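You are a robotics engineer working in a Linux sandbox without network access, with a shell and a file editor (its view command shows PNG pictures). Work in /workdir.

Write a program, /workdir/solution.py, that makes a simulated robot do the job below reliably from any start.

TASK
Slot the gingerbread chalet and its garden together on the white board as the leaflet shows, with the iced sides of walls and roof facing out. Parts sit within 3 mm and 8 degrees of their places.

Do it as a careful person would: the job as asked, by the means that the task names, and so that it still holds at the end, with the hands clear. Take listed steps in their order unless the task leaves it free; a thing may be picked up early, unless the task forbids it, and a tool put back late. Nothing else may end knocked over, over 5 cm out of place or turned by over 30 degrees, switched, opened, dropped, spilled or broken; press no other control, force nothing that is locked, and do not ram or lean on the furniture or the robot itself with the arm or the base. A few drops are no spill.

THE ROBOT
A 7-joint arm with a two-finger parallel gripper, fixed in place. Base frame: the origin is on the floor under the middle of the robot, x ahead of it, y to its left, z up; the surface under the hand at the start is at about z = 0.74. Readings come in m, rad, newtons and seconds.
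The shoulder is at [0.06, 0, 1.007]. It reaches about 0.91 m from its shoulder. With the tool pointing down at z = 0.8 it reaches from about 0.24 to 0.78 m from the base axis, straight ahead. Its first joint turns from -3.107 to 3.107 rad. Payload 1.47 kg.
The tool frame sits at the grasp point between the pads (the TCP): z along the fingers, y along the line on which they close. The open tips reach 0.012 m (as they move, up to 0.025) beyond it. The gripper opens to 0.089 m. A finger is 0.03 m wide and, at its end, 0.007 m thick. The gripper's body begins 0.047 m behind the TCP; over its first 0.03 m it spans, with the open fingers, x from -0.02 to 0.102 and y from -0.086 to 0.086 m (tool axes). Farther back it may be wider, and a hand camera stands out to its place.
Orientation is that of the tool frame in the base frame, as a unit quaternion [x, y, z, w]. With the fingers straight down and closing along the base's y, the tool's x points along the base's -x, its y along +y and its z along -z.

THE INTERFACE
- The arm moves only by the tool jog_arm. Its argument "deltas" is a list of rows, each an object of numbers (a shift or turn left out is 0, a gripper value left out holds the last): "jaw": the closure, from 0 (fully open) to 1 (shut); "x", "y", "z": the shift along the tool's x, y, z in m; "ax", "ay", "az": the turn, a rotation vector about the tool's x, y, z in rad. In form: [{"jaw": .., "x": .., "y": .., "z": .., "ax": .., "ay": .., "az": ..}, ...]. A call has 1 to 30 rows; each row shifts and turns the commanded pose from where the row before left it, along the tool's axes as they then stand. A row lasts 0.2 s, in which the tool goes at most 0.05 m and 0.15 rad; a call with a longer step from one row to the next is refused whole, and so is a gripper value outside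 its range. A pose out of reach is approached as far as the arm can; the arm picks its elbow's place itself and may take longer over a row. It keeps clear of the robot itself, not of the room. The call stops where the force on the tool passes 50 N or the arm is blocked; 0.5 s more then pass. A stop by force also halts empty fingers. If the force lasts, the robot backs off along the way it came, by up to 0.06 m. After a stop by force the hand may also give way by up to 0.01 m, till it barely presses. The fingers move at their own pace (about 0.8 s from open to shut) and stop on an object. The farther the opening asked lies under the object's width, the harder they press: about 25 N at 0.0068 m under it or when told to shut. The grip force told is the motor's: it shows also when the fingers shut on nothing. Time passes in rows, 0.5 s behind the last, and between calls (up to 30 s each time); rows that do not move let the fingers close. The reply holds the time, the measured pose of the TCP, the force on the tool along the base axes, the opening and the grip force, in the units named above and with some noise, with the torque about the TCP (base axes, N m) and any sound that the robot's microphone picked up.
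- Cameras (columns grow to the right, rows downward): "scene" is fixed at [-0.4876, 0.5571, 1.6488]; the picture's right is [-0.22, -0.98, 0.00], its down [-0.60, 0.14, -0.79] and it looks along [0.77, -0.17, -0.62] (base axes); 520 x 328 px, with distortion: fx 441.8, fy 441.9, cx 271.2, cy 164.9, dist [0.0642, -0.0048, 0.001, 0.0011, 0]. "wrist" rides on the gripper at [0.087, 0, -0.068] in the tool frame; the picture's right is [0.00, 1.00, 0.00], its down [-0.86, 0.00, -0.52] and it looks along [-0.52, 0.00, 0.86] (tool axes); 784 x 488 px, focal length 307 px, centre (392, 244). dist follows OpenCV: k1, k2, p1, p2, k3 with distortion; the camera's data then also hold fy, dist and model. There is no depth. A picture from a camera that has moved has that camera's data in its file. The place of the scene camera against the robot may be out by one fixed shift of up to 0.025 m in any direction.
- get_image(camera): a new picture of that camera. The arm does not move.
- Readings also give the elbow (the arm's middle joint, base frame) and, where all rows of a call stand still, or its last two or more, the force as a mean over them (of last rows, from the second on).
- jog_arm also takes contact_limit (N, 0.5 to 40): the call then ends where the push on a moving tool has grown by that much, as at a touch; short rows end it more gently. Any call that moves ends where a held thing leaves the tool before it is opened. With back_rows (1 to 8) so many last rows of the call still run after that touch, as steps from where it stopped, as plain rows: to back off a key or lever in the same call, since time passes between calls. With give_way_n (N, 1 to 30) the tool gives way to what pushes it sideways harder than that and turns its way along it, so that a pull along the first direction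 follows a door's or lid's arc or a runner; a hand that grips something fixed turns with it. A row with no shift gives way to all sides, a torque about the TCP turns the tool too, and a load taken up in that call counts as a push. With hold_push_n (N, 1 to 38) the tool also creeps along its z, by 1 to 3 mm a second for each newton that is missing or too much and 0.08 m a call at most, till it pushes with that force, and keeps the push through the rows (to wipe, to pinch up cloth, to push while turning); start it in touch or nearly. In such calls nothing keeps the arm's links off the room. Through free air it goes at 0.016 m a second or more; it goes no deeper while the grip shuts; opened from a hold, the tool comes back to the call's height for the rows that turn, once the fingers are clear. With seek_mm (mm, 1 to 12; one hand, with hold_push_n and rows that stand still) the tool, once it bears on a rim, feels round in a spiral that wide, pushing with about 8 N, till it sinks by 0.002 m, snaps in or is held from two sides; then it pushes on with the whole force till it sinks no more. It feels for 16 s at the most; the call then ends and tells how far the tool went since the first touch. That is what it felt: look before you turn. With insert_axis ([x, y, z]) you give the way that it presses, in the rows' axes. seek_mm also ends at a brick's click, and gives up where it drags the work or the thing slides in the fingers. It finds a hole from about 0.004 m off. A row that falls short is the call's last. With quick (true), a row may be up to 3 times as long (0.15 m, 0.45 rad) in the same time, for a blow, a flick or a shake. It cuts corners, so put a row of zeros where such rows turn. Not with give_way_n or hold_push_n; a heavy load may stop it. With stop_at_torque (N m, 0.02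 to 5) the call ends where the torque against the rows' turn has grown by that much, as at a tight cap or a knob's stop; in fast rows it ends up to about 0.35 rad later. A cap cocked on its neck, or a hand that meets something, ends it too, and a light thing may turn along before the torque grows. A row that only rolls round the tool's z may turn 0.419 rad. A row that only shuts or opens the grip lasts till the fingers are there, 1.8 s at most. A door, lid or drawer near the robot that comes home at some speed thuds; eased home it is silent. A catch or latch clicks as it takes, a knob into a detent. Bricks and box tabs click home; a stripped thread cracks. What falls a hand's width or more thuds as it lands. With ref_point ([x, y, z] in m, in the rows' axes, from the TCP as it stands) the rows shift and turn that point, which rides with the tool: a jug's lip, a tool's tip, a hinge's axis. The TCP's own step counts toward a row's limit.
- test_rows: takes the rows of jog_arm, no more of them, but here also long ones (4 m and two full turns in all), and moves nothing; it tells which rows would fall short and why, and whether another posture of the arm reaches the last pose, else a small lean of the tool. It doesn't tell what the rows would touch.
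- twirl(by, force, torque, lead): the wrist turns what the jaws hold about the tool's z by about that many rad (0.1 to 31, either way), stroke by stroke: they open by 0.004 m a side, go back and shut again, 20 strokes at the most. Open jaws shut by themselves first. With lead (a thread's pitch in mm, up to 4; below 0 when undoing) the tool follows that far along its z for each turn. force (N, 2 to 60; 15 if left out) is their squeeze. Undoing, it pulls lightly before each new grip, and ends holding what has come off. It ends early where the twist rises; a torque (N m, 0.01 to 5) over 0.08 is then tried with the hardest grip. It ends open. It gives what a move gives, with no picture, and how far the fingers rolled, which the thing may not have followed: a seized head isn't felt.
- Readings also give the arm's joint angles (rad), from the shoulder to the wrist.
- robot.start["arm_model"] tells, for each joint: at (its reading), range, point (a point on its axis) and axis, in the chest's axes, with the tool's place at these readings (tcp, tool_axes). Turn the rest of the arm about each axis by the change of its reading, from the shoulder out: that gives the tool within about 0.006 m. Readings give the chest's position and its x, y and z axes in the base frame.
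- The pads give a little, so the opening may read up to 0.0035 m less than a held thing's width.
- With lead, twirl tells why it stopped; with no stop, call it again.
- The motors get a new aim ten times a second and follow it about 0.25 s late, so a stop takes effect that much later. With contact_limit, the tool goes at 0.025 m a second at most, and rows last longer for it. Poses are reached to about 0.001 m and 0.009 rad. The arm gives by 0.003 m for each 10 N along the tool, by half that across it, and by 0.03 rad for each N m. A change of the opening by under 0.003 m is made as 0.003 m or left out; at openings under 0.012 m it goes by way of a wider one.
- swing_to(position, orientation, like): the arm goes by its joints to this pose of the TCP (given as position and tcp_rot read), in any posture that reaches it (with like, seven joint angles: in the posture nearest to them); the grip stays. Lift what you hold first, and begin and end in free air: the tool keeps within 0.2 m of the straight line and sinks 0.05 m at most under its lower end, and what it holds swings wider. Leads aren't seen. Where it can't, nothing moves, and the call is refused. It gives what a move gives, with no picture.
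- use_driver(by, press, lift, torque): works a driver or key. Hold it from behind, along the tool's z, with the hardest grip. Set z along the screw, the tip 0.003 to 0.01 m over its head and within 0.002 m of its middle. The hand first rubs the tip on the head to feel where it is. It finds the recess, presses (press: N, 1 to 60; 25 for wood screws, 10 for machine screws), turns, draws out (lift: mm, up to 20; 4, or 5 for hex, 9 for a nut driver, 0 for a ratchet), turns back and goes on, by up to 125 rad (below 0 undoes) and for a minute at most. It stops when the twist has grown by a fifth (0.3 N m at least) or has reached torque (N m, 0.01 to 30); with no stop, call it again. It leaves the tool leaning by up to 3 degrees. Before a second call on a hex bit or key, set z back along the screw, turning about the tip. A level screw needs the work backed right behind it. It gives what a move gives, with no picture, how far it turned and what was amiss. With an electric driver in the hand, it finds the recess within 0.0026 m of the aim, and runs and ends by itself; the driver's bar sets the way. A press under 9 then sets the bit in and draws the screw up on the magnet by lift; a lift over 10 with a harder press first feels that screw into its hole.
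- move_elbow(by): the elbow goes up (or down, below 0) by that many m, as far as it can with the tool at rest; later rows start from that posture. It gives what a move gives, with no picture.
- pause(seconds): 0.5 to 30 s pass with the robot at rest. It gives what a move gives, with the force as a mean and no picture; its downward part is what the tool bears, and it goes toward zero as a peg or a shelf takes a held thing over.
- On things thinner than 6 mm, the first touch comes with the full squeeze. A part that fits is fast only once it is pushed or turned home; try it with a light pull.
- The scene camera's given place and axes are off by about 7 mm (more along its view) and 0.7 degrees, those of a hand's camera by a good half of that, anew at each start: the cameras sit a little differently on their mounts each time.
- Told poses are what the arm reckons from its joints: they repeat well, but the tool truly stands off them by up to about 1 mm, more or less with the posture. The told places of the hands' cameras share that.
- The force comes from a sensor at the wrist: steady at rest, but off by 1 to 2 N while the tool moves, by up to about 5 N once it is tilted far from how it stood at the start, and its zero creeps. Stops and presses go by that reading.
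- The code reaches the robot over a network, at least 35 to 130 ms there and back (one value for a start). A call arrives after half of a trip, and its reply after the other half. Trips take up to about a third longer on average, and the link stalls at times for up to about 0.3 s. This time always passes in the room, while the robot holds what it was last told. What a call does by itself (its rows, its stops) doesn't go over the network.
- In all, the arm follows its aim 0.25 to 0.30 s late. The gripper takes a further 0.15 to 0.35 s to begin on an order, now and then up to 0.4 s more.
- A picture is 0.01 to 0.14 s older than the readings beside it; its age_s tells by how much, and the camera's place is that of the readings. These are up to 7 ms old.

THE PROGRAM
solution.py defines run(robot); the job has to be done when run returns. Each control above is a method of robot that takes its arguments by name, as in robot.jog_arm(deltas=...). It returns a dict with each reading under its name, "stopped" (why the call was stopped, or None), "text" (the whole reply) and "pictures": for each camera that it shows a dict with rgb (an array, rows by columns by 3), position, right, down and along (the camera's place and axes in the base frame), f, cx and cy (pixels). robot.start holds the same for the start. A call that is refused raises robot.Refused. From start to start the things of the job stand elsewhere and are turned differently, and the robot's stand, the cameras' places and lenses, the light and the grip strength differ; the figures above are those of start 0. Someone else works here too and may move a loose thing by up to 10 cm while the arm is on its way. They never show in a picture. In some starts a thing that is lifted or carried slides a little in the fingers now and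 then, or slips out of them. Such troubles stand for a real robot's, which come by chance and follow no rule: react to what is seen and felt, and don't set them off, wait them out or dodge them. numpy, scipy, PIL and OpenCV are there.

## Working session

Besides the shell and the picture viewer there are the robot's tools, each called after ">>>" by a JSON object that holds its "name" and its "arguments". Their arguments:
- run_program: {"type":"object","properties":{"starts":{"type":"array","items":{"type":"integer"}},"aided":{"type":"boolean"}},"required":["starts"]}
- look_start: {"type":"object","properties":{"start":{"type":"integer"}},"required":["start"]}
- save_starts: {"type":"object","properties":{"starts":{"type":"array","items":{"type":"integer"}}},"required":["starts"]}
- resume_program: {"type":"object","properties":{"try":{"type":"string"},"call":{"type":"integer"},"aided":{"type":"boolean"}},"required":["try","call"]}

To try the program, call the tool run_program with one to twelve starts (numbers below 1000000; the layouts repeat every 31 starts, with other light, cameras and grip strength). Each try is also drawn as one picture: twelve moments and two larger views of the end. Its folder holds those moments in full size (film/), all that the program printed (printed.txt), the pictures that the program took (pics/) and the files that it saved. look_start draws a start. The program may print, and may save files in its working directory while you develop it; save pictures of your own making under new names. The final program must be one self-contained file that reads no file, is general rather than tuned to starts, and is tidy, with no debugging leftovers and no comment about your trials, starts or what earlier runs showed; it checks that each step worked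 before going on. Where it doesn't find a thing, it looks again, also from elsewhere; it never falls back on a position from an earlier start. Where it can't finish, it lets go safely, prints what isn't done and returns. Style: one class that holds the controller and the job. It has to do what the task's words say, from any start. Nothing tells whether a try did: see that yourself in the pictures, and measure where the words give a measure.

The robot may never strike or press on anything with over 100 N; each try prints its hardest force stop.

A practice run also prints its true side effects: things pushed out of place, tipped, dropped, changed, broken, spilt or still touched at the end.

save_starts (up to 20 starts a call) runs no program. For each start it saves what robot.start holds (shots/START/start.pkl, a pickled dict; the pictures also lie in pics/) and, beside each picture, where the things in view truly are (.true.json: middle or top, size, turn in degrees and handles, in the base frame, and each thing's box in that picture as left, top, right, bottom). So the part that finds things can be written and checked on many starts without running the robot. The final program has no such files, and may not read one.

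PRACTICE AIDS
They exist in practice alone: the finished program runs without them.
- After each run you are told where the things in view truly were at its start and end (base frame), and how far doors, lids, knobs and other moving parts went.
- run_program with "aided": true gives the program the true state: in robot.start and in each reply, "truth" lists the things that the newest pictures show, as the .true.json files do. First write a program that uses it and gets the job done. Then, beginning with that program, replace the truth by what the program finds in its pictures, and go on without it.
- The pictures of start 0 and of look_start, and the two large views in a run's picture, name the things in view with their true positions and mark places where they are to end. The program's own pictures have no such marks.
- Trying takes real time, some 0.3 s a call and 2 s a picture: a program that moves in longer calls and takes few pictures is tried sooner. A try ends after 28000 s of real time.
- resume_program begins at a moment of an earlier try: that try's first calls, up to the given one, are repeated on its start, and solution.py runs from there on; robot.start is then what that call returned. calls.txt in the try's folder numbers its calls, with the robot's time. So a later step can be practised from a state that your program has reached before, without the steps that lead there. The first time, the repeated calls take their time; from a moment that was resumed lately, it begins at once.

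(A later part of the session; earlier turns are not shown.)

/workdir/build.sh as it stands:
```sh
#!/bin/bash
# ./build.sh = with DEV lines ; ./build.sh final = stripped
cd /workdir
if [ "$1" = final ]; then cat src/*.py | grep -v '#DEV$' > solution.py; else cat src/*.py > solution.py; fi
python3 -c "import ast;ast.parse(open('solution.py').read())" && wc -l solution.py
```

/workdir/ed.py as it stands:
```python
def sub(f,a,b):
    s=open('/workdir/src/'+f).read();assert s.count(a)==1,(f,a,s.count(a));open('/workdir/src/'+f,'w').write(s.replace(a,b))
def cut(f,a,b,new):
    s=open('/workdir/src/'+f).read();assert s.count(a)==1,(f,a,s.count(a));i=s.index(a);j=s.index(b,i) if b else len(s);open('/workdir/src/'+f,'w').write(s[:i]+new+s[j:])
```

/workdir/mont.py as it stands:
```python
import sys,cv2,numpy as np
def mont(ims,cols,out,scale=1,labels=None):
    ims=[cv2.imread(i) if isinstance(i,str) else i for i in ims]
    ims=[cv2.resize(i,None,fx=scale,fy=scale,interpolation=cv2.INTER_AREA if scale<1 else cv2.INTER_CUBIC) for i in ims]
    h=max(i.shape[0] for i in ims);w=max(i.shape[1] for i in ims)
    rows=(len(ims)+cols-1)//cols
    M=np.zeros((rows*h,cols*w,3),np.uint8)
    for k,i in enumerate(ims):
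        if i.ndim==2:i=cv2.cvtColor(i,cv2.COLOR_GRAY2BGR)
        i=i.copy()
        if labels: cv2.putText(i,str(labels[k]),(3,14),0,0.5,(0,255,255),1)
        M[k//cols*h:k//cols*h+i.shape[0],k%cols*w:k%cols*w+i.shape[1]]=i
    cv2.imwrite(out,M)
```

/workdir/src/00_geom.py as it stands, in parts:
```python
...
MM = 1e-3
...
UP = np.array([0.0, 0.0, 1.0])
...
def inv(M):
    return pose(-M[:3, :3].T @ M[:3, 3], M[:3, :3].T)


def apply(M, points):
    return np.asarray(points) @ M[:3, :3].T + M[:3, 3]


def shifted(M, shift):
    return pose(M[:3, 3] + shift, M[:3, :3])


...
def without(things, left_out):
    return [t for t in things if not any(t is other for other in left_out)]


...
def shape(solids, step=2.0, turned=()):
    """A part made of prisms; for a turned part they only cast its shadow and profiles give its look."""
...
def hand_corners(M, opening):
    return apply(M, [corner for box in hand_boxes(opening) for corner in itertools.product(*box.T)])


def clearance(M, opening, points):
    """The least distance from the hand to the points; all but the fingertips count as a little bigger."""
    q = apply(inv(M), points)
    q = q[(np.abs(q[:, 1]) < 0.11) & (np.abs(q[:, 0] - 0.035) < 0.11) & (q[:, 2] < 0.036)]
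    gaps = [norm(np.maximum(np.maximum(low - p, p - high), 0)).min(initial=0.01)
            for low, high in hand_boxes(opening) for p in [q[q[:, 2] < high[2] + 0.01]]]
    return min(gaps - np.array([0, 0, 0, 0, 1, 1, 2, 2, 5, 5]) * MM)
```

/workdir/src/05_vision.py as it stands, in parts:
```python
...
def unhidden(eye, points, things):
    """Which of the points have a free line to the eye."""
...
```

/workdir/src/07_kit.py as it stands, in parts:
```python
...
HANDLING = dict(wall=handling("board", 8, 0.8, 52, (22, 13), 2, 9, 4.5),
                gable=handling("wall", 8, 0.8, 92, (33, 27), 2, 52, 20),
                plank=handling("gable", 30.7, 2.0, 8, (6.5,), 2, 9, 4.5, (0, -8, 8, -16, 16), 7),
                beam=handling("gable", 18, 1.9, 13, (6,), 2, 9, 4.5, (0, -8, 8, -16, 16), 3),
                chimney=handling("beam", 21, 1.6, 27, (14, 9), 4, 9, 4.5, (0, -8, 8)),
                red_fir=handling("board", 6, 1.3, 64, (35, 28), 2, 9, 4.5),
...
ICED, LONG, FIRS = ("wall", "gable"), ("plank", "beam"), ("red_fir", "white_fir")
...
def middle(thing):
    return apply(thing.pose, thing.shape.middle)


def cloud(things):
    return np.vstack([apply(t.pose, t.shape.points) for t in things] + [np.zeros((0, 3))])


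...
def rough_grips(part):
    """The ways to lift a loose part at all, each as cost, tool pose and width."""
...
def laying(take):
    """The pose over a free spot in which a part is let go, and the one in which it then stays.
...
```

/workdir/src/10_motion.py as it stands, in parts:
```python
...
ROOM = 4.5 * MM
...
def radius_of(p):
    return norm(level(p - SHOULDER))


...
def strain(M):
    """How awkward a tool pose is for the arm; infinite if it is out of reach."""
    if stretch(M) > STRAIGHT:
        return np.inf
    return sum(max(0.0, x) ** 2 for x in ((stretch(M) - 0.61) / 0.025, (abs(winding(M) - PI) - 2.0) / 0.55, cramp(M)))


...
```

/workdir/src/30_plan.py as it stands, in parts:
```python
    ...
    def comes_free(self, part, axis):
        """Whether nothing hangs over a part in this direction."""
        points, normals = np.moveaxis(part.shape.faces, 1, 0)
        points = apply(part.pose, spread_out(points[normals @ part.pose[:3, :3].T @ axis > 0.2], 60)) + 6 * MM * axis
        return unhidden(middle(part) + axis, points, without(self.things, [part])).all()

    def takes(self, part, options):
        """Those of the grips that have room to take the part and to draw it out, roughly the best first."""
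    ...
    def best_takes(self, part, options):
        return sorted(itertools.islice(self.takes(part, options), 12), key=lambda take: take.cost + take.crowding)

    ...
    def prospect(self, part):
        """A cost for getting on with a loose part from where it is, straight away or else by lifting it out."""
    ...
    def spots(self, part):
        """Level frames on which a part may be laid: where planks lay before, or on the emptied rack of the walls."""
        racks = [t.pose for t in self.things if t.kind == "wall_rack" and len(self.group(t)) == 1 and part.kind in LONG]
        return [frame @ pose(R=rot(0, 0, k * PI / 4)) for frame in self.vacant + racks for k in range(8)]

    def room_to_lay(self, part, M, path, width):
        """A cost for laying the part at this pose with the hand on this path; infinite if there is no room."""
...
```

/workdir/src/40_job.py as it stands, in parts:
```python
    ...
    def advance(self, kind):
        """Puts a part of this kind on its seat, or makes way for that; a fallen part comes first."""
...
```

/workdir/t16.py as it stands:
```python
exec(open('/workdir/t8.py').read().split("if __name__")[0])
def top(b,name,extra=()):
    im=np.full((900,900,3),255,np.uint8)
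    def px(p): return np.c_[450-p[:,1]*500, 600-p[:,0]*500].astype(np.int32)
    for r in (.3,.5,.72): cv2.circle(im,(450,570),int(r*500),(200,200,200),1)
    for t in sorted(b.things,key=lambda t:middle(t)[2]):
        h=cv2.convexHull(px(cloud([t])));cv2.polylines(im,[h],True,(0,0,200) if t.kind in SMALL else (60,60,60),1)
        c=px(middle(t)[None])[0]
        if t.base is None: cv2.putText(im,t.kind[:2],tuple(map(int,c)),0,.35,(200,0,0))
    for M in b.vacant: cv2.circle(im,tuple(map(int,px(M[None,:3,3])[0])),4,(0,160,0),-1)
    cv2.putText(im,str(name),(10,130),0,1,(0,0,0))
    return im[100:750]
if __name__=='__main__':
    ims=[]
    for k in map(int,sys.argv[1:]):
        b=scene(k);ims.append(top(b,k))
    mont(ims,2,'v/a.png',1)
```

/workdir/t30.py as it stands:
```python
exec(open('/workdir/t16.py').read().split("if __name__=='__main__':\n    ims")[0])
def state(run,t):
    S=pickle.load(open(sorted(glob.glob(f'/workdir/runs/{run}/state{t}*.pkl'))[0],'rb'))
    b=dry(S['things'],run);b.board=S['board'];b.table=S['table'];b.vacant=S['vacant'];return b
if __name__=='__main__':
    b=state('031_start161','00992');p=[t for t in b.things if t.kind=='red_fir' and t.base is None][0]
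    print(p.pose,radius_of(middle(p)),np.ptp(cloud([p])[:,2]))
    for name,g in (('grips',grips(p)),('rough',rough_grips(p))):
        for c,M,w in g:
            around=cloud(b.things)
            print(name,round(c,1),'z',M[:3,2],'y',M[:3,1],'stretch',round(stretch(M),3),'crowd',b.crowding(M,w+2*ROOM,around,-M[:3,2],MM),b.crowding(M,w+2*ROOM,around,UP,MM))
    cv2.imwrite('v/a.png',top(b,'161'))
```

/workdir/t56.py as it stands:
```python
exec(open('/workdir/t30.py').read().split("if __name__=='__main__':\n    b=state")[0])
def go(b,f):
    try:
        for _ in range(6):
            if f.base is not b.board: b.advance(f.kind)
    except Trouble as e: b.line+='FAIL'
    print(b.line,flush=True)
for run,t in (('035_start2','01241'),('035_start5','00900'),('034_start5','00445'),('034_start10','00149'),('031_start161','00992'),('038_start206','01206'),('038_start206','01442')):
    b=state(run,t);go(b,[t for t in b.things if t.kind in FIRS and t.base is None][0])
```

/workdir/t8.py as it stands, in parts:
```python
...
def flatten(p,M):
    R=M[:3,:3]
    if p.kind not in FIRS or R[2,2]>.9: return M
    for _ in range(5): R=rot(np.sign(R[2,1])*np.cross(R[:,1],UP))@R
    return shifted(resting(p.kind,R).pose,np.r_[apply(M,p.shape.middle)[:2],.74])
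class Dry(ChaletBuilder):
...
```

```bash
cd /workdir && head -30 dev.py; ./build.sh; time python3 t56.py
```

```text
import pickle,sys,glob,time
exec(compile(''.join(open(_f).read() for _f in sorted(glob.glob('/workdir/src/*.py'))),'/workdir/solution.py','exec'))
from mont import mont
np.set_printoptions(precision=2,suppress=True,linewidth=170)
def overlay(view,things,s=2,gain=1.3,mask=True,crop=None,others=()):
    im=view.rgb[...,::-1].astype(float)*gain
    if mask: im[~view.seen]+=[40,0,0]
    im=cv2.resize(np.clip(im,0,255).astype(np.uint8),None,fx=s,fy=s,interpolation=cv2.INTER_CUBIC)
    if things:
        p,d,o=visible_edges(view,things,others);u=project(view,p)[0]
        for a,oo in zip(u,norm(o)>0): cv2.circle(im,tuple(np.round(((a+.5)*s-.5)*16).astype(int)),12,(255,255,0) if oo else (255,0,255),-1,cv2.LINE_AA,4)
    if crop is not None:
        c=project(view,apply(things[0].pose,things[0].shape.middle))[0]*s
        im=cv2.getRectSubPix(im,crop,tuple(map(float,np.round(c))))
    return im
KIND={'gingerbread board':'board','gingerbread side wall':'wall','gingerbread gable':'gable','gingerbread roof plank':'plank','sugar ridge beam':'beam','red-dotted fir half':'red_fir','white-dotted fir half':'white_fir','gingerbread chimney':'chimney','marzipan toadstool':'toadstool'}
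def T(kind,M): return Record(kind=kind,shape=SHAPES[kind],pose=M)
def true_things(truth):
    out=[]
    for t in truth:
        k=KIND.get(t['name'])
        if k is None: continue
        R=rot(0,0,np.radians(t['yaw']+(90 if k in('plank','beam') else 0)))
        th=T(k,pose(np.array(t['centre'])-R@SHAPES[k].middle,R));th.tilt=t['tilt'];th.centre=np.array(t['centre']);out.append(th)
    return out
def old(n,x=None):
    P=pickle.load(open('/workdir/runs/'+n+'.pkl','rb'))
    return P
def survey(n):
    d=pickle.load(open(glob.glob(f'/workdir/runs/*_start{n}/survey.pkl')[-1],'rb'))
2215 solution.py
035_start2: FAIL
035_start5: FAIL
034_start5: STOP:re 12.0+0.0/w29/p16 laid110 hand16 FAIL
034_start10: STOP:re 9.7+0.6/w50 laid115 hand0 FAIL
031_start161: STOP:re 10.0+0.2/w50/p17 laid113 hand17 STOP:re 1.1+0.0/w39/p52 laid0 hand38 .
038_start206: STOP:wh 9.0+0.0/w50 laid119 hand3 STOP:wh 1.1+0.0/w39/p52 laid0 hand38 .
038_start206: STOP:wh 9.9+0.0/w64 laid90 hand0 STOP:wh 1.1+0.0/w39/p52 laid0 hand38 .
real	0m22.843s
user	0m22.692s
sys	0m0.288s
```

```bash
cd /workdir && cat > t57.py <<'E'
exec(open('/workdir/t30.py').read().split("if __name__=='__main__':\n    b=state")[0])
import traceback
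ims=[]
for run,t in (('034_start5','00445'),('034_start10','00149'),('035_start2','01241')):
    b=state(run,t);f=[t for t in b.things if t.kind in FIRS and t.base is None][0]
    print(run,[(t.kind,t.base and t.base.kind) for t in b.things],len(b.vacant))
    ims.append(top(b,run))
    try:
        for _ in range(6):
            if f.base is not b.board: b.advance(f.kind)
    except Trouble as e: print(e,traceback.format_exc()[-300:])
    print(b.line)
    ims.append(top(b,run))
mont(ims,2,'v/a.png',0.8)
E
python3 t57.py
```

```text
034_start5 [('board', None), ('wall', 'wall_rack'), ('wall', 'wall_rack'), ('gable', 'wall_rack'), ('gable', 'wall_rack'), ('wall_rack', None), ('white_fir', 'fir_rack'), ('white_fir', 'fir_rack'), ('fir_rack', None), ('plank', None), ('plank', None), ('plank', None), ('plank', None), ('beam', None), ('chimney', None), ('toadstool', None), ('red_fir', 'board'), ('red_fir', None)] 3
the red_fir is not where it was Traceback (most recent call last):
  File "/workdir/t57.py", line 10, in <module>
    if f.base is not b.board: b.advance(f.kind)
                              ~~~~~~~~~^^^^^^^^
  File "/workdir/solution.py", line 2100, in advance
    raise Astray(parts[0])
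Astray: the red_fir is not where it was

034_start5: STOP:re 12.0+0.0/w29/p16 laid110 hand16 
034_start10 [('board', None), ('wall', 'wall_rack'), ('wall', 'wall_rack'), ('gable', 'wall_rack'), ('gable', 'wall_rack'), ('wall_rack', None), ('red_fir', 'fir_rack'), ('white_fir', 'fir_rack'), ('white_fir', 'fir_rack'), ('fir_rack', None), ('plank', None), ('plank', None), ('plank', None), ('plank', None), ('beam', None), ('chimney', None), ('toadstool', None), ('red_fir', None)] 3
the red_fir is not where it was Traceback (most recent call last):
  File "/workdir/t57.py", line 10, in <module>
    if f.base is not b.board: b.advance(f.kind)
                              ~~~~~~~~~^^^^^^^^
  File "/workdir/solution.py", line 2100, in advance
    raise Astray(parts[0])
Astray: the red_fir is not where it was

034_start10: STOP:re 9.7+0.6/w50 laid115 hand0 
035_start2 [('board', None), ('wall', 'wall_rack'), ('wall', 'wall_rack'), ('gable', 'wall_rack'), ('gable', 'wall_rack'), ('wall_rack', None), ('fir_rack', None), ('plank', None), ('plank', None), ('plank', None), ('plank', None), ('beam', None), ('chimney', None), ('toadstool', None), ('red_fir', 'board'), ('red_fir', 'board'), ('white_fir', 'board'), ('white_fir', None)] 5
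the white_fir is not where it was Traceback (most recent call last):
  File "/workdir/t57.py", line 10, in <module>
    if f.base is not b.board: b.advance(f.kind)
                              ~~~~~~~~~^^^^^^^^
  File "/workdir/solution.py", line 2100, in advance
    raise Astray(parts[0])
Astray: the white_fir is not where it was

035_start2: 
```

View /workdir/v/a.png

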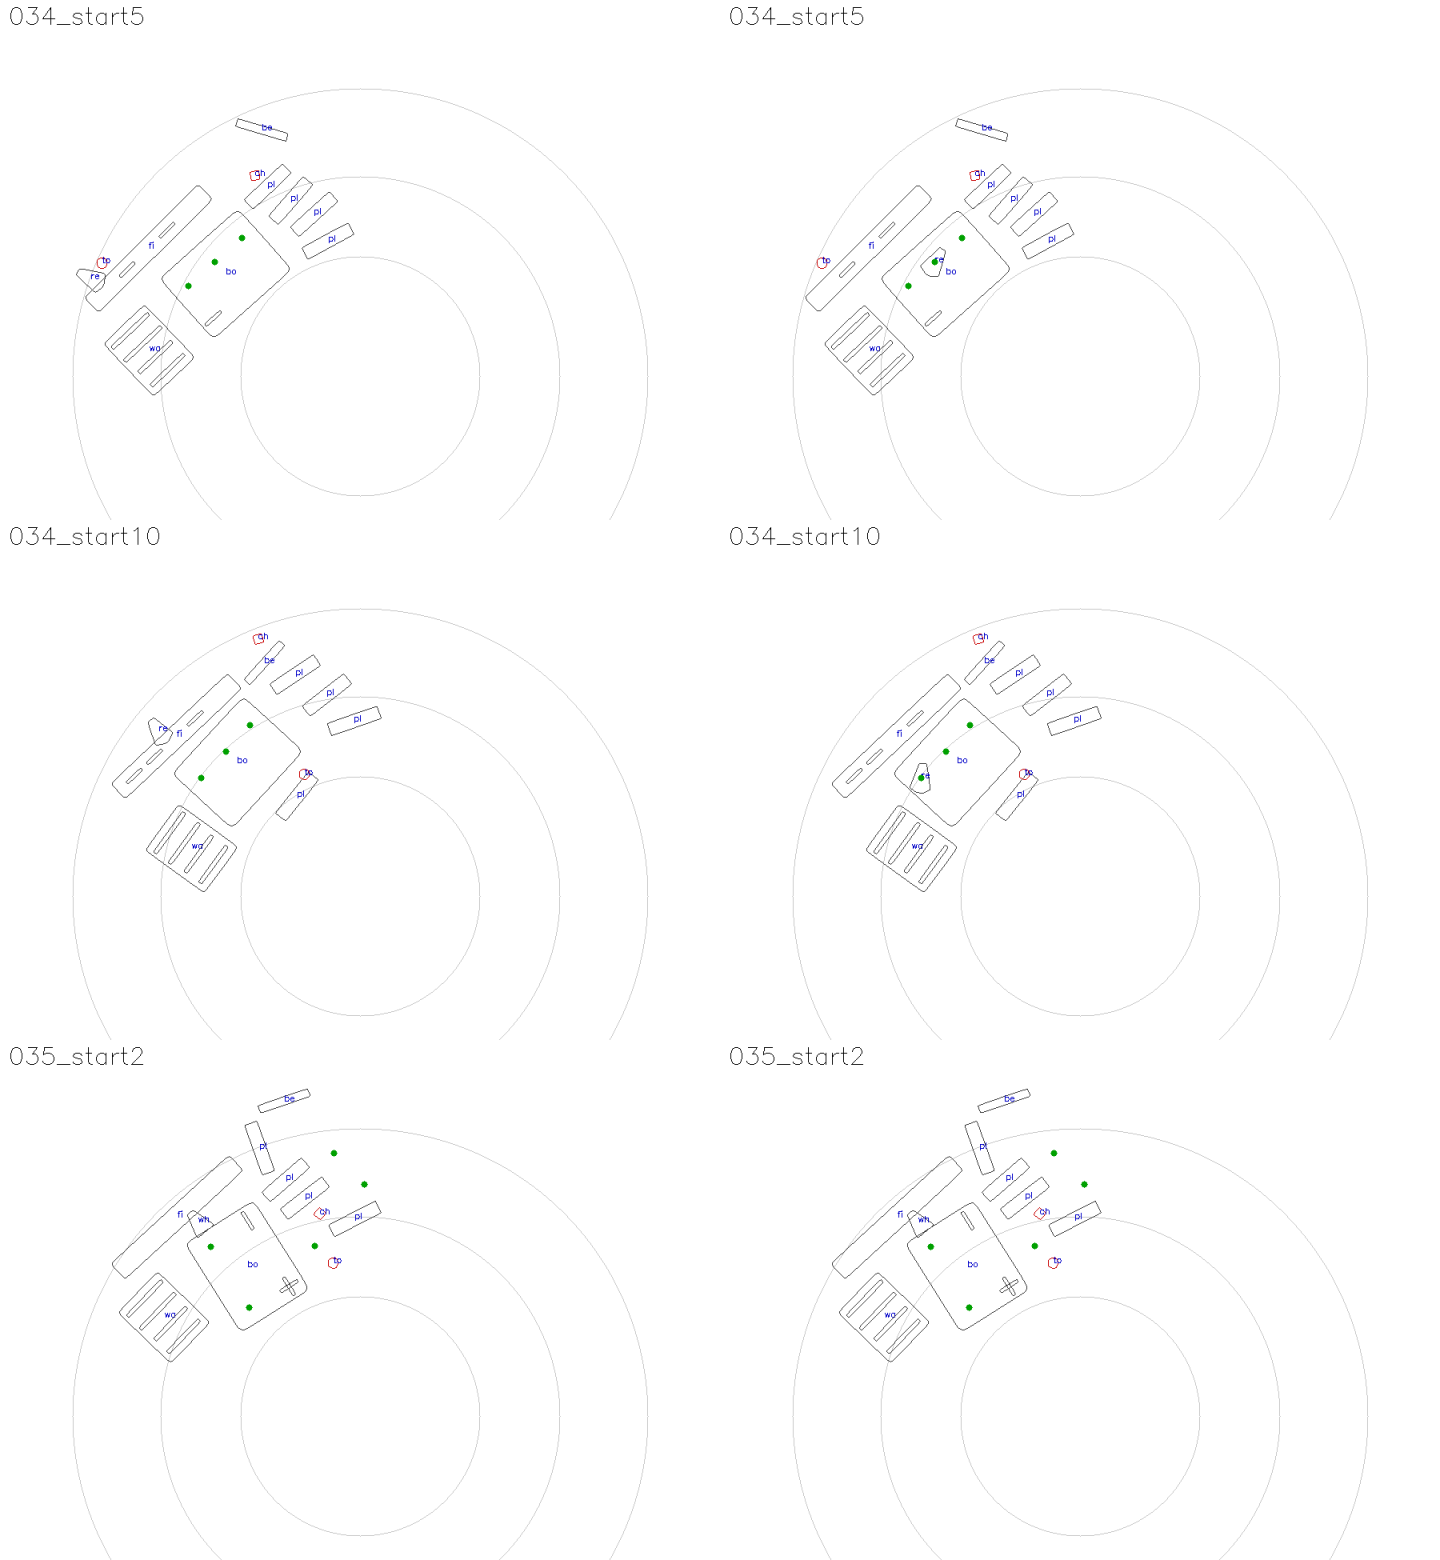

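```bash
cd /workdir && cat > t58.py <<'E'
exec(open('/workdir/t30.py').read().split("if __name__=='__main__':\n    b=state")[0])
for run,t in (('034_start10','00149'),):
    b=state(run,t);f=[t for t in b.things if t.kind in FIRS and t.base is None][0]
    print(f.pose)
    b.advance(f.kind)
    print(f.pose,radius_of(middle(f)))
    print(b.prospect(f))
    for t in b.best_takes(f,rough_grips(f)):
        loosed,laid=laying(t)
        print(t.cost,t.crowding,t.width,t.grip[2,2],[round(b.room_to_lay(f,s@loosed,[s@loosed@inv(t.grip)],t.width),1) for s in b.spots(f)])
    t=b.best_takes(f,rough_grips(f))[0]
    loosed,laid=laying(t)
    for s in b.spots(f):
        f.pose=s@laid;print(round(b.prospect(f),1),end=' ')
E
python3 t58.py
```

```text
[[-0.6   0.3   0.74  0.45]
 [ 0.8   0.3   0.52  0.49]
 [-0.07  0.91 -0.42  0.77]
 [ 0.    0.    0.    1.  ]]
[[ 0.12  0.    0.99  0.33]
 [ 0.99  0.   -0.12  0.4 ]
 [-0.    1.    0.    0.74]
 [ 0.    0.    0.    1.  ]] 0.4938574370941504
infTraceback (most recent call last):
  File "/workdir/t58.py", line 11, in <module>
    t=b.best_takes(f,rough_grips(f))[0]
      ~~~~~~~~~~~~~~~~~~~~~~~~~~~~~~^^^
IndexError: list index out of range
```

```bash
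cd /workdir && python3 - <<'E'
s=open('t8.py').read()
s=s.replace("np.r_[apply(M,p.shape.middle)[:2],.74])","np.r_[apply(M,p.shape.middle)[:2],apply(M,p.shape.points)[:,2].min()])")
open('t8.py','w').write(s)
E
python3 t56.py; cat t35.py; cat t31.py
```

```text
035_start2: FAIL
035_start5: FAIL
034_start5: STOP:re 12.0+0.0/w29/p16 laid110 hand16 STOP:re 1.1+1.1/w39/p36 laid0 hand54 .
034_start10: STOP:re 9.7+0.6/w50 laid115 hand0 STOP:re 1.1+1.9/w39/p52 laid0 hand38 .
031_start161: STOP:re 10.0+0.2/w50/p17 laid113 hand17 STOP:re 1.1+0.0/w39/p52 laid0 hand38 .
038_start206: STOP:wh 9.0+0.0/w50 laid119 hand3 STOP:wh 1.1+0.0/w39/p52 laid0 hand38 .
038_start206: STOP:wh 9.9+0.0/w64 laid90 hand0 STOP:wh 1.1+0.0/w39/p52 laid0 hand38 .
exec(open('/workdir/t30.py').read().split("if __name__=='__main__':\n    b=state")[0])
from collections import Counter
ims=[]
for run,t in (('034_start5','00445'),('034_start10','00149')):
    b=state(run,t);f=[t for t in b.things if t.kind=='red_fir' and t.base is None][0]
    o=list(rough_grips(f));around=cloud(b.things)
    reach=[x for x in o if strain(x[1])<np.inf];why=Counter()
    for c,M,w in reach:
        low=hand_corners(M,w+2*ROOM)[:,2]-b.table
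        hit=[t.kind if t is not f else 'self' for t in b.things if min(clearance(shifted(M,UP*h),w+2*ROOM,cloud([t])) for h in (0,.015,.04))<MM]
        why[(round(w*1000,-1),'table' if low.min()<.5*MM or low[16:].min()<4*MM else '',*hit)]+=1
    print(run,len(o),'reach',len(reach),'free',b.comes_free(f,UP),'takes',len(list(b.takes(f,o))),dict(why))
    im=np.full((400,400,3),255,np.uint8)
    for t in b.things:
        P=cloud([t])-middle(f)
        for p in P[norm(level(P))<.13]: cv2.circle(im,(int(200-p[1]*1500),int(200-p[0]*1500)),1,(0,0,220) if t is f else (90,90,90),-1)
    ims.append(im)
k=[int(l.split()[2]) for l in open('runs/034_start11/log.txt') if l.split()[1]=='view' and 553<float(l.split()[0])<573]
for kk in k:
    d,v,th=load('034_start11',kk);p=[t for t in th if t.kind=='red_fir' and not t.basekind];ims.append(overlay(v,p,2,1.3,False,(400,400)))
mont(ims,4,'v/a.png',1)
# random fir drops near the rack, dry planner
exec(open('/workdir/t8.py').read().split("if __name__")[0])
import os
def built(k,n):
    f=f'/tmp/built_{k}_{n}.pkl'
    if not os.path.exists(f):
        b=scene(k);ALL=STEPS[:];STEPS[:]=ALL[:n];b.assemble();STEPS[:]=ALL
        pickle.dump((b.things,b.vacant),open(f,'wb'))
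    th,vac=pickle.load(open(f,'rb'));b=dry(th,k);b.vacant=vac;return b
def drop(b,f,spot,rng):
    part=thing_of(f.kind,pose(-rot(PI/2,0,0)@f.shape.middle,rot(PI/2,0,0)))
    ground=[t for t in without(b.things,[f]) if t.kind not in FIRS]
    fr=settled(part,ground,np.r_[spot[:2],.74],.005,1.0);F=fr[rng.integers(len(fr))]
    f.base=f.seat=None;f.pose=F@part.pose
if __name__=='__main__':
 for k in map(int,sys.argv[1:]):
  for i in range(3):
    rng=np.random.default_rng(k*10+i)
    b=built(k,6);kind='red_fir';b.line=f'{k}/{i}: '
    f=[t for t in b.things if t.kind==kind][rng.integers(2)]
    rack=f.base.pose;spot=middle(f)+rack[:3,1]*rng.uniform(.03,.07)*rng.choice([-1,1])+rack[:3,0]*rng.uniform(-.03,.03)
    drop(b,f,spot,rng);t0=time.time()
    b.line+=f'r{radius_of(middle(f)):.2f} z{middle(f)[2]:.3f} apex out{f.pose[:3,2]@unit(level(middle(f)-SHOULDER)):.1f} up{f.pose[2,2]:.2f} | '
    try:
        for _ in range(4):
            if f.base is not b.board: b.advance(kind)
    except Trouble as e: b.line+='FAIL'
    print(b.line,f'[{time.time()-t0:.0f}s]',flush=True)
```

```bash
cd /workdir && cat > t59.py <<'E'
exec(open('/workdir/t30.py').read().split("if __name__=='__main__':\n    b=state")[0])
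from collections import Counter
for run,t in (('035_start2','01241'),):
    b=state(run,t);f=[t for t in b.things if t.kind in FIRS and t.base is None][0]
    print(f.pose, cloud([f])[:,2].min(), cloud([f])[:,2].max())
    o=list(rough_grips(f));around=cloud(b.things)
    reach=[x for x in o if strain(x[1])<np.inf];why=Counter()
    for c,M,w in reach:
        low=hand_corners(M,w+2*ROOM)[:,2]-b.table
        hit=[t.kind if t is not f else 'self' for t in b.things if min(clearance(shifted(M,UP*h),w+2*ROOM,cloud([t])) for h in (0,.015,.04))<MM]
        why[(round(w*1000,-1),'table' if low.min()<.5*MM or low[16:].min()<4*MM else '',*hit)]+=1
    print(run,len(o),'reach',len(reach),'free',b.comes_free(f,UP),'takes',len(list(b.takes(f,o))),dict(why))
E
python3 t59.py; (time python3 t31.py 0 2 3 5 8) 2>&1 | tail -22
```

```text
[[-0.63 -0.32  0.7   0.52]
 [ 0.77 -0.26  0.58  0.39]
 [-0.    0.91  0.42  0.74]
 [ 0.    0.    0.    1.  ]] 0.7400613005082027 0.7722470053988016
035_start2 232 reach 210 free False takes 0 {(40.0, ''): 8, (40.0, '', 'board'): 8, (np.float64(50.0), '', 'board'): 18, (np.float64(50.0), 'table', 'board'): 1, (np.float64(50.0), 'table', 'board', 'white_fir'): 1, (np.float64(40.0), '', 'fir_rack'): 4, (np.float64(40.0), 'table', 'board'): 1, (np.float64(40.0), 'table', 'board', 'white_fir'): 1, (np.float64(30.0), '', 'fir_rack'): 6, (np.float64(30.0), ''): 4, (np.float64(30.0), '', 'board'): 1, (np.float64(30.0), 'table', 'board'): 1, (np.float64(60.0), 'table', 'board', 'red_fir'): 21, (np.float64(60.0), 'table', 'board'): 19, (np.float64(60.0), 'table', 'board', 'fir_rack', 'plank', 'red_fir'): 6, (np.float64(60.0), 'table', 'board', 'gable', 'gable'): 4, (np.float64(60.0), 'table', 'board', 'fir_rack', 'red_fir'): 24, (np.float64(60.0), 'table', 'board',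 'fir_rack'): 21, (np.float64(60.0), 'table', 'board', 'gable', 'fir_rack'): 4, (np.float64(60.0), '', 'board', 'fir_rack', 'red_fir'): 17, (np.float64(60.0), '', 'board', 'fir_rack'): 24, (np.float64(60.0), '', 'board', 'gable', 'fir_rack'): 3, (np.float64(60.0), 'table', 'board', 'fir_rack', 'plank', 'plank', 'red_fir'): 1, (np.float64(60.0), 'table', 'board', 'gable', 'gable', 'wall_rack', 'fir_rack'): 4, (np.float64(60.0), 'table', 'board', 'gable', 'wall_rack', 'fir_rack'): 8}
0/0: r0.71 z0.760 apex out-0.4 up0.23 | STOP:re 13.0+0.0/w73/p20 laid77 hand20 STOP:re 1.1+0.0/w39/p36 laid0 hand54 . [3s]
0/1: r0.78 z0.743 apex out-0.7 up0.00 | STOP:re 1.7+0.2/w39/p52 laid0 hand38 . [1s]
0/2: r0.62 z0.764 apex out0.9 up0.23 | STOP:re 8.7+0.0/w39/p32 laid77 hand32 STOP:re 1.1+0.0/w39/p52 laid0 hand38 . [3s]
2/0: r0.63 z0.761 apex out0.4 up-0.47 | STOP:wh 0.0+0.0/w6 laid0 hand0 STOP:wh 0.0+0.0/w6 laid0 hand0 FAIL [1s]
2/1: r0.74 z0.757 apex out0.9 up-0.26 | STOP:re 10.4+0.0/w39/p15 laid105 hand15 STOP:re 1.1+0.0/w39/p52 laid0 hand38 . [3s]
2/2: r0.64 z0.759 apex out0.6 up0.25 | STOP:re 12.0+0.0/w73/p21 laid76 hand21 STOP:re 1.1+0.0/w39/p52 laid0 hand38 . [4s]
3/0: r0.67 z0.754 apex out0.4 up-0.25 | STOP:re 8.5+0.0/w50/p15 laid104 hand15 STOP:re 8.0+0.0/w39 laid90 hand0 STOP:re 1.1+0.0/w39/p52 laid0 hand38 . [9s]
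3/1: r0.71 z0.764 apex out-0.3 up0.23 | STOP:re 13.0+0.0/w73/p20 laid77 hand20 STOP:re 1.3+0.0/w39/p36 laid0 hand54 . [5s]
3/2: r0.62 z0.776 apex out0.6 up0.48 | STOP:re 10.5+0.1/w29 laid0 hand61 . [2s]
5/0: r0.68 z0.743 apex out0.4 up0.00 | STOP:re 9.1+0.0/w39 laid90 hand0 STOP:re 1.1+0.0/w39/p52 laid0 hand38 . [5s]
5/1: r0.72 z0.759 apex out0.5 up-0.25 | STOP:re 10.6+0.0/w50/p33 laid104 hand33 STOP:re 1.3+0.0/w39/p52 laid0 hand38 . [4s]
5/2: r0.67 z0.754 apex out-0.6 up-0.25 | STOP:re 11.1+0.0/w50 laid104 hand0 STOP:re 1.1+0.0/w39/p52 laid0 hand38 . [5s]
8/0: r0.69 z0.762 apex out0.8 up-0.47 | STOP:re 10.9+0.0/w39/p21 laid118 hand21 STOP:re 1.1+0.0/w39/p52 laid0 hand38 . [4s]
8/1: r0.63 z0.765 apex out1.0 up0.00 | STOP:re 9.2+0.1/w50 laid90 hand0 STOP:re 1.1+0.0/w39/p52 laid0 hand38 . [4s]
8/2: r0.72 z0.743 apex out-0.8 up0.00 | STOP:re 11.4+0.0/w50/p15 laid90 hand15 STOP:re 1.1+0.0/w39/p52 laid0 hand38 . [3s]

real	0m55.520s
user	0m55.802s
sys	0m0.096s
```

```bash
cd /workdir && python3 - <<'E'
exec(open('ed.py').read())
sub('30_plan.py','''        """Whether nothing hangs over a part in this direction."""
''','''        """Whether nothing hangs over a part in this direction; straight up, only other parts can."""
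''')
sub('30_plan.py','''        return unhidden(middle(part) + axis, points, without(self.things, [part])).all()
''','''        others = [t for t in without(self.things, [part]) if t.kind in HANDLING or axis[2] < 0.999]
        return unhidden(middle(part) + axis, points, others).all()
''')
E
python3 t56.py; (time python3 t31.py 2 7 10 11 16 21) 2>&1 | tail -22
```

```text
035_start2: STOP:wh 1.7+1.9/w39/p19 laid0 hand46 .
035_start5: FAIL
034_start5: STOP:re 12.0+0.0/w29/p16 laid110 hand16 STOP:re 1.1+1.1/w39/p36 laid0 hand54 .
034_start10: STOP:re 9.7+0.6/w50 laid115 hand0 STOP:re 1.1+1.9/w39/p52 laid0 hand38 .
031_start161: STOP:re 10.0+0.2/w50/p17 laid113 hand17 STOP:re 1.1+0.0/w39/p52 laid0 hand38 .
038_start206: STOP:wh 9.0+0.0/w50 laid119 hand3 STOP:wh 1.1+0.0/w39/p52 laid0 hand38 .
038_start206: STOP:wh 9.9+0.0/w64 laid90 hand0 STOP:wh 1.1+0.0/w39/p52 laid0 hand38 .
2/0: r0.63 z0.761 apex out0.4 up-0.47 | STOP:re 10.7+0.1/w50/p47 laid118 hand47 STOP:re 1.1+0.0/w39/p52 laid0 hand38 . [3s]
2/1: r0.74 z0.757 apex out0.9 up-0.26 | STOP:re 10.4+0.0/w39/p15 laid105 hand15 STOP:re 1.1+0.0/w39/p52 laid0 hand38 . [3s]
2/2: r0.64 z0.759 apex out0.6 up0.25 | STOP:re 12.0+0.0/w73/p21 laid76 hand21 STOP:re 1.1+0.0/w39/p52 laid0 hand38 . [4s]
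7/0: r0.62 z0.753 apex out-0.6 up0.26 | STOP:re 8.3+1.4/w39/p15 laid75 hand15 STOP:re 1.1+0.0/w39/p52 laid0 hand38 . [3s]
7/1: r0.63 z0.765 apex out1.0 up0.00 | STOP:re 8.0+0.0/w39 laid90 hand0 STOP:re 1.1+0.0/w39/p52 laid0 hand38 . [3s]
7/2: r0.71 z0.765 apex out-0.4 up0.00 | STOP:re 8.7+1.2/w39 laid90 hand0 STOP:re 1.1+0.0/w39/p52 laid0 hand38 . [3s]
10/0: r0.67 z0.755 apex out0.9 up-0.25 | STOP:re 9.4+0.0/w50/p15 laid104 hand15 STOP:re 1.1+0.0/w39/p52 laid0 hand38 . [3s]
10/1: r0.68 z0.758 apex out0.9 up-0.26 | STOP:re 8.9+0.8/w50 laid105 hand0 STOP:re 1.1+0.0/w39/p52 laid0 hand38 . [4s]
10/2: r0.58 z0.756 apex out0.5 up0.25 | STOP:re 9.0+0.0/w39/p21 laid76 hand21 STOP:re 1.1+0.0/w39/p52 laid0 hand38 . [3s]
11/0: r0.68 z0.754 apex out-0.3 up-0.25 | STOP:wh 0.0+0.0/w6 laid0 hand0 STOP:wh 0.0+0.0/w6 laid0 hand0 STOP:re 13.8+0.2/w73/p7 laid104 hand7 STOP:re 8.4+0.2/w39 laid90 hand0  [6s]
11/1: r0.64 z0.760 apex out0.7 up0.48 | STOP:re 1.5+0.0/w39 laid0 hand62 . [0s]
11/2: r0.61 z0.743 apex out-0.4 up0.00 | STOP:re 1.1+0.6/w39/p52 laid0 hand38 . [1s]
16/0: r0.76 z0.743 apex out-0.9 up0.00 | STOP:re 10.5+0.0/w50/p30 laid90 hand30 STOP:re 1.1+0.0/w39/p52 laid0 hand38 . [2s]
16/1: r0.62 z0.743 apex out0.6 up0.00 | STOP:re 9.0+0.0/w50 laid90 hand0 STOP:re 8.0+0.0/w39 laid90 hand0 STOP:re 1.1+0.0/w39/p52 laid0 hand38 . [4s]
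16/2: r0.65 z0.761 apex out-0.6 up-0.47 | STOP:re 9.0+0.0/w50/p15 laid118 hand15 STOP:re 1.1+0.0/w39/p52 laid0 hand38 . [2s]
21/0: r0.59 z0.743 apex out-1.0 up0.00 | STOP:re 8.9+0.0/w39 laid90 hand0 STOP:re 1.2+0.0/w39/p52 laid0 hand38 . [3s]
21/1: r0.48 z0.765 apex out-0.7 up0.00 | STOP:re 2.9+0.3/w39/p28 laid0 hand62 . [1s]
21/2: r0.56 z0.757 apex out-0.3 up0.00 | STOP:re 10.6+0.0/w29/p29 laid90 hand29 STOP:re 1.2+0.0/w39/p36 laid0 hand54 . [3s]

real	0m54.742s
user	0m55.089s
sys	0m0.120s
```

```bash
cd /workdir && (python3 t8.py $(seq 0 2 30) > o1.txt 2>&1 &  python3 t8.py $(seq 1 2 29) > o2.txt 2>&1; wait); cat o1.txt o2.txt | cut -c1-200
```

```text
0: .......pl 3.7/p10 be 3.9/p20 ch 0.0 ./p10...to 3.8/p10  [8s]
2: ...../p20..pl 4.6/p20 DRAG:be 120/l30 .ch 0.0 ....to 0.8/p10  [5s]
4: .......PARK:to 0.0 ..STOP:ch 0.3+0.0/w23 laid86 hand0 PARK:ch 8.2/p56 ch 0.0 ./p10...to 3.1/p10  [12s]
6: .......PARK:to 0.1 ..ch 1.9/p10 ./p20...to 1.8/p10  [9s]
8: .......PARK:ch 0.0 ./p10.ch 0.0 ....to 5.8/p53  [1s]
10: .......PARK:to 0.0 ..ch 1.0 ....to 3.9/p10  [13s]
12: ......pl 3.8 PARK:to 0.0 ..ch 1.9/p10 ....to 0.8/p10  [5s]
14: .........ch 0.1 ....to 2.8/p10  [7s]
16: .....pl 3.9/p20 .PARK:ch 1.3/p10 pl 6.1/p20 .ch 0.0 ./p10...to 0.8/p10  [4s]
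18: .........ch 0.1 ....to 2.7/p10  [4s]
20: .......PARK:ch 0.0 ..ch 0.0 ....to 3.5/p10  [7s]
22: .......PARK:ch 5.1/p56 ..ch 0.0 ....to 3.5/p10  [8s]
24: .......pl 4.1/p10 .ch 0.0 ./p20../p10.to 4.3/p10  [3s]
26: ...../p20..PARK:ch 0.0 pl 4.1/p10 .ch 0.0 ....to 0.8/p10  [5s]
28: .......PARK:ch 0.0 ..ch 0.0 ....to 2.6/p10  [8s]
30: .......DRAG:pl 60/l30 pl 4.0/p10 /p20.ch 0.3 ./p20../p10.to 3.3/p10  [9s]
1: .......PARK:to 0.0 ..ch 0.0 ....to 2.8/p10  [9s]
3: .......STOP:ch 0.0+0.0/w21 laid86 hand0 ..PARK:ch 8.2/p56 ch 0.0 ./p10...PARK:to 4.3 to 2.9/p10  [12s]
5: .......pl 5.7/p10 .ch 0.0 ....to 4.0/p10  [5s]
7: ...../p20..PARK:to 0.0 pl 4.9/p20 /p20.STOP:ch 1.0+1.6/w21 laid86 hand0 PARK:ch 8.2/p56 ch 0.0 ./p10...to 0.8/p10  [12s]
9: ....PARK:ch 0.6 ...PARK:to 5.9/p23 ..ch 0.0 ./p20../p10.to 3.2/p10  [14s]
11: .........ch 0.0 ....to 3.8/p10  [5s]
13: ........PARK:to 0.0 .ch 0.0 ....to 3.1/p10  [9s]
15: ...../p10..PARK:to 0.0 pl 3.9/p10 .ch 0.1 ./p10...to 0.8/p10  [5s]
17: .......PARK:to 0.0 ..ch 0.0 ./p20../p10.to 2.4/p10  [9s]
19: .........ch 0.1 ....to 1.8/p10  [7s]
21: ........DRAG:be 60/l15 .ch 0.0 ....to 5.1/p10  [11s]
23: ......../p20.ch 2.5/p20 ./p20../p10.to 4.1/p10  [4s]
25: .........STOP:ch 4.6+0.2/w39/p15 laid86 hand15 PARK:ch 8.5/p56 ch 0.0 ./p20...to 0.8/p10  [7s]
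27: .......PARK:ch 0.0 ..ch 0.0 ....to 4.2/p10  [10s]
29: .........ch 0.1 ....to 2.8/p10  [6s]
```

```bash
cd /workdir && ./build.sh final && awk 'length>120{print FILENAME": "FNR}' solution.py; python3 -m pyflakes solution.py 2>&1 | head; grep -n '#' solution.py | head -20; grep -n 'open(\|pickle\|truth\|self.log' solution.py; python3 - <<'E'
import ast,re
s=open('/workdir/solution.py').read();t=ast.parse(s)
names=set()
for n in ast.walk(t):
    if isinstance(n,(ast.FunctionDef,ast.ClassDef)): names.add(n.name)
for n in t.body:
    if isinstance(n,ast.Assign):
        for x in ast.walk(n.targets[0]):
            if isinstance(x,ast.Name): names.add(x.id)
    if isinstance(n,(ast.Import,ast.ImportFrom)):
        for a in n.names: names.add(a.asname or a.name)
print([n for n in names if len(re.findall(r'\b'+n+r'\b',s))<2])
E
head -30 solution.py
```

```text
2170 solution.py
python3.13: No module named pyflakes
1102:    # ------------------------------------------------------------------ moving
1263:    # ------------------------------------------------------------------ seeing
1572:    # ------------------------------------------------------------------ planning
1770:    # ------------------------------------------------------------------ handling
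2011:    # ------------------------------------------------------------------ the job
[]
"""Builds the gingerbread chalet and its garden on the white board.

Every part is known by its shape.  The wrist camera is calibrated on the board; parts are found by
colour and measured by fitting their edges.  Before each insertion the held part and the house are
measured in one picture.  Lengths are in metres, except in the drawings of the parts (millimetres).
"""
import contextlib
import itertools
from types import SimpleNamespace as Record

import cv2
import numpy as np
from scipy.optimize import least_squares
from scipy.spatial.transform import Rotation

MM = 1e-3
PI = np.pi
UP = np.array([0.0, 0.0, 1.0])
FULL = 0.089


def rot(*vector):
    return cv2.Rodrigues(np.ravel(vector).astype(float))[0]


def rotvec(R):
    return Rotation.from_matrix(R[:3, :3]).as_rotvec()


def pose(p=(0, 0, 0), R=None):
```

```bash
cd /workdir && cp -r src src_ctx12a && ./build.sh && df -h /workdir | tail -1; du -sh runs
```

```text
2216 solution.py
/dev/vda        252G   16G   66G  19% /
14G	runs
```

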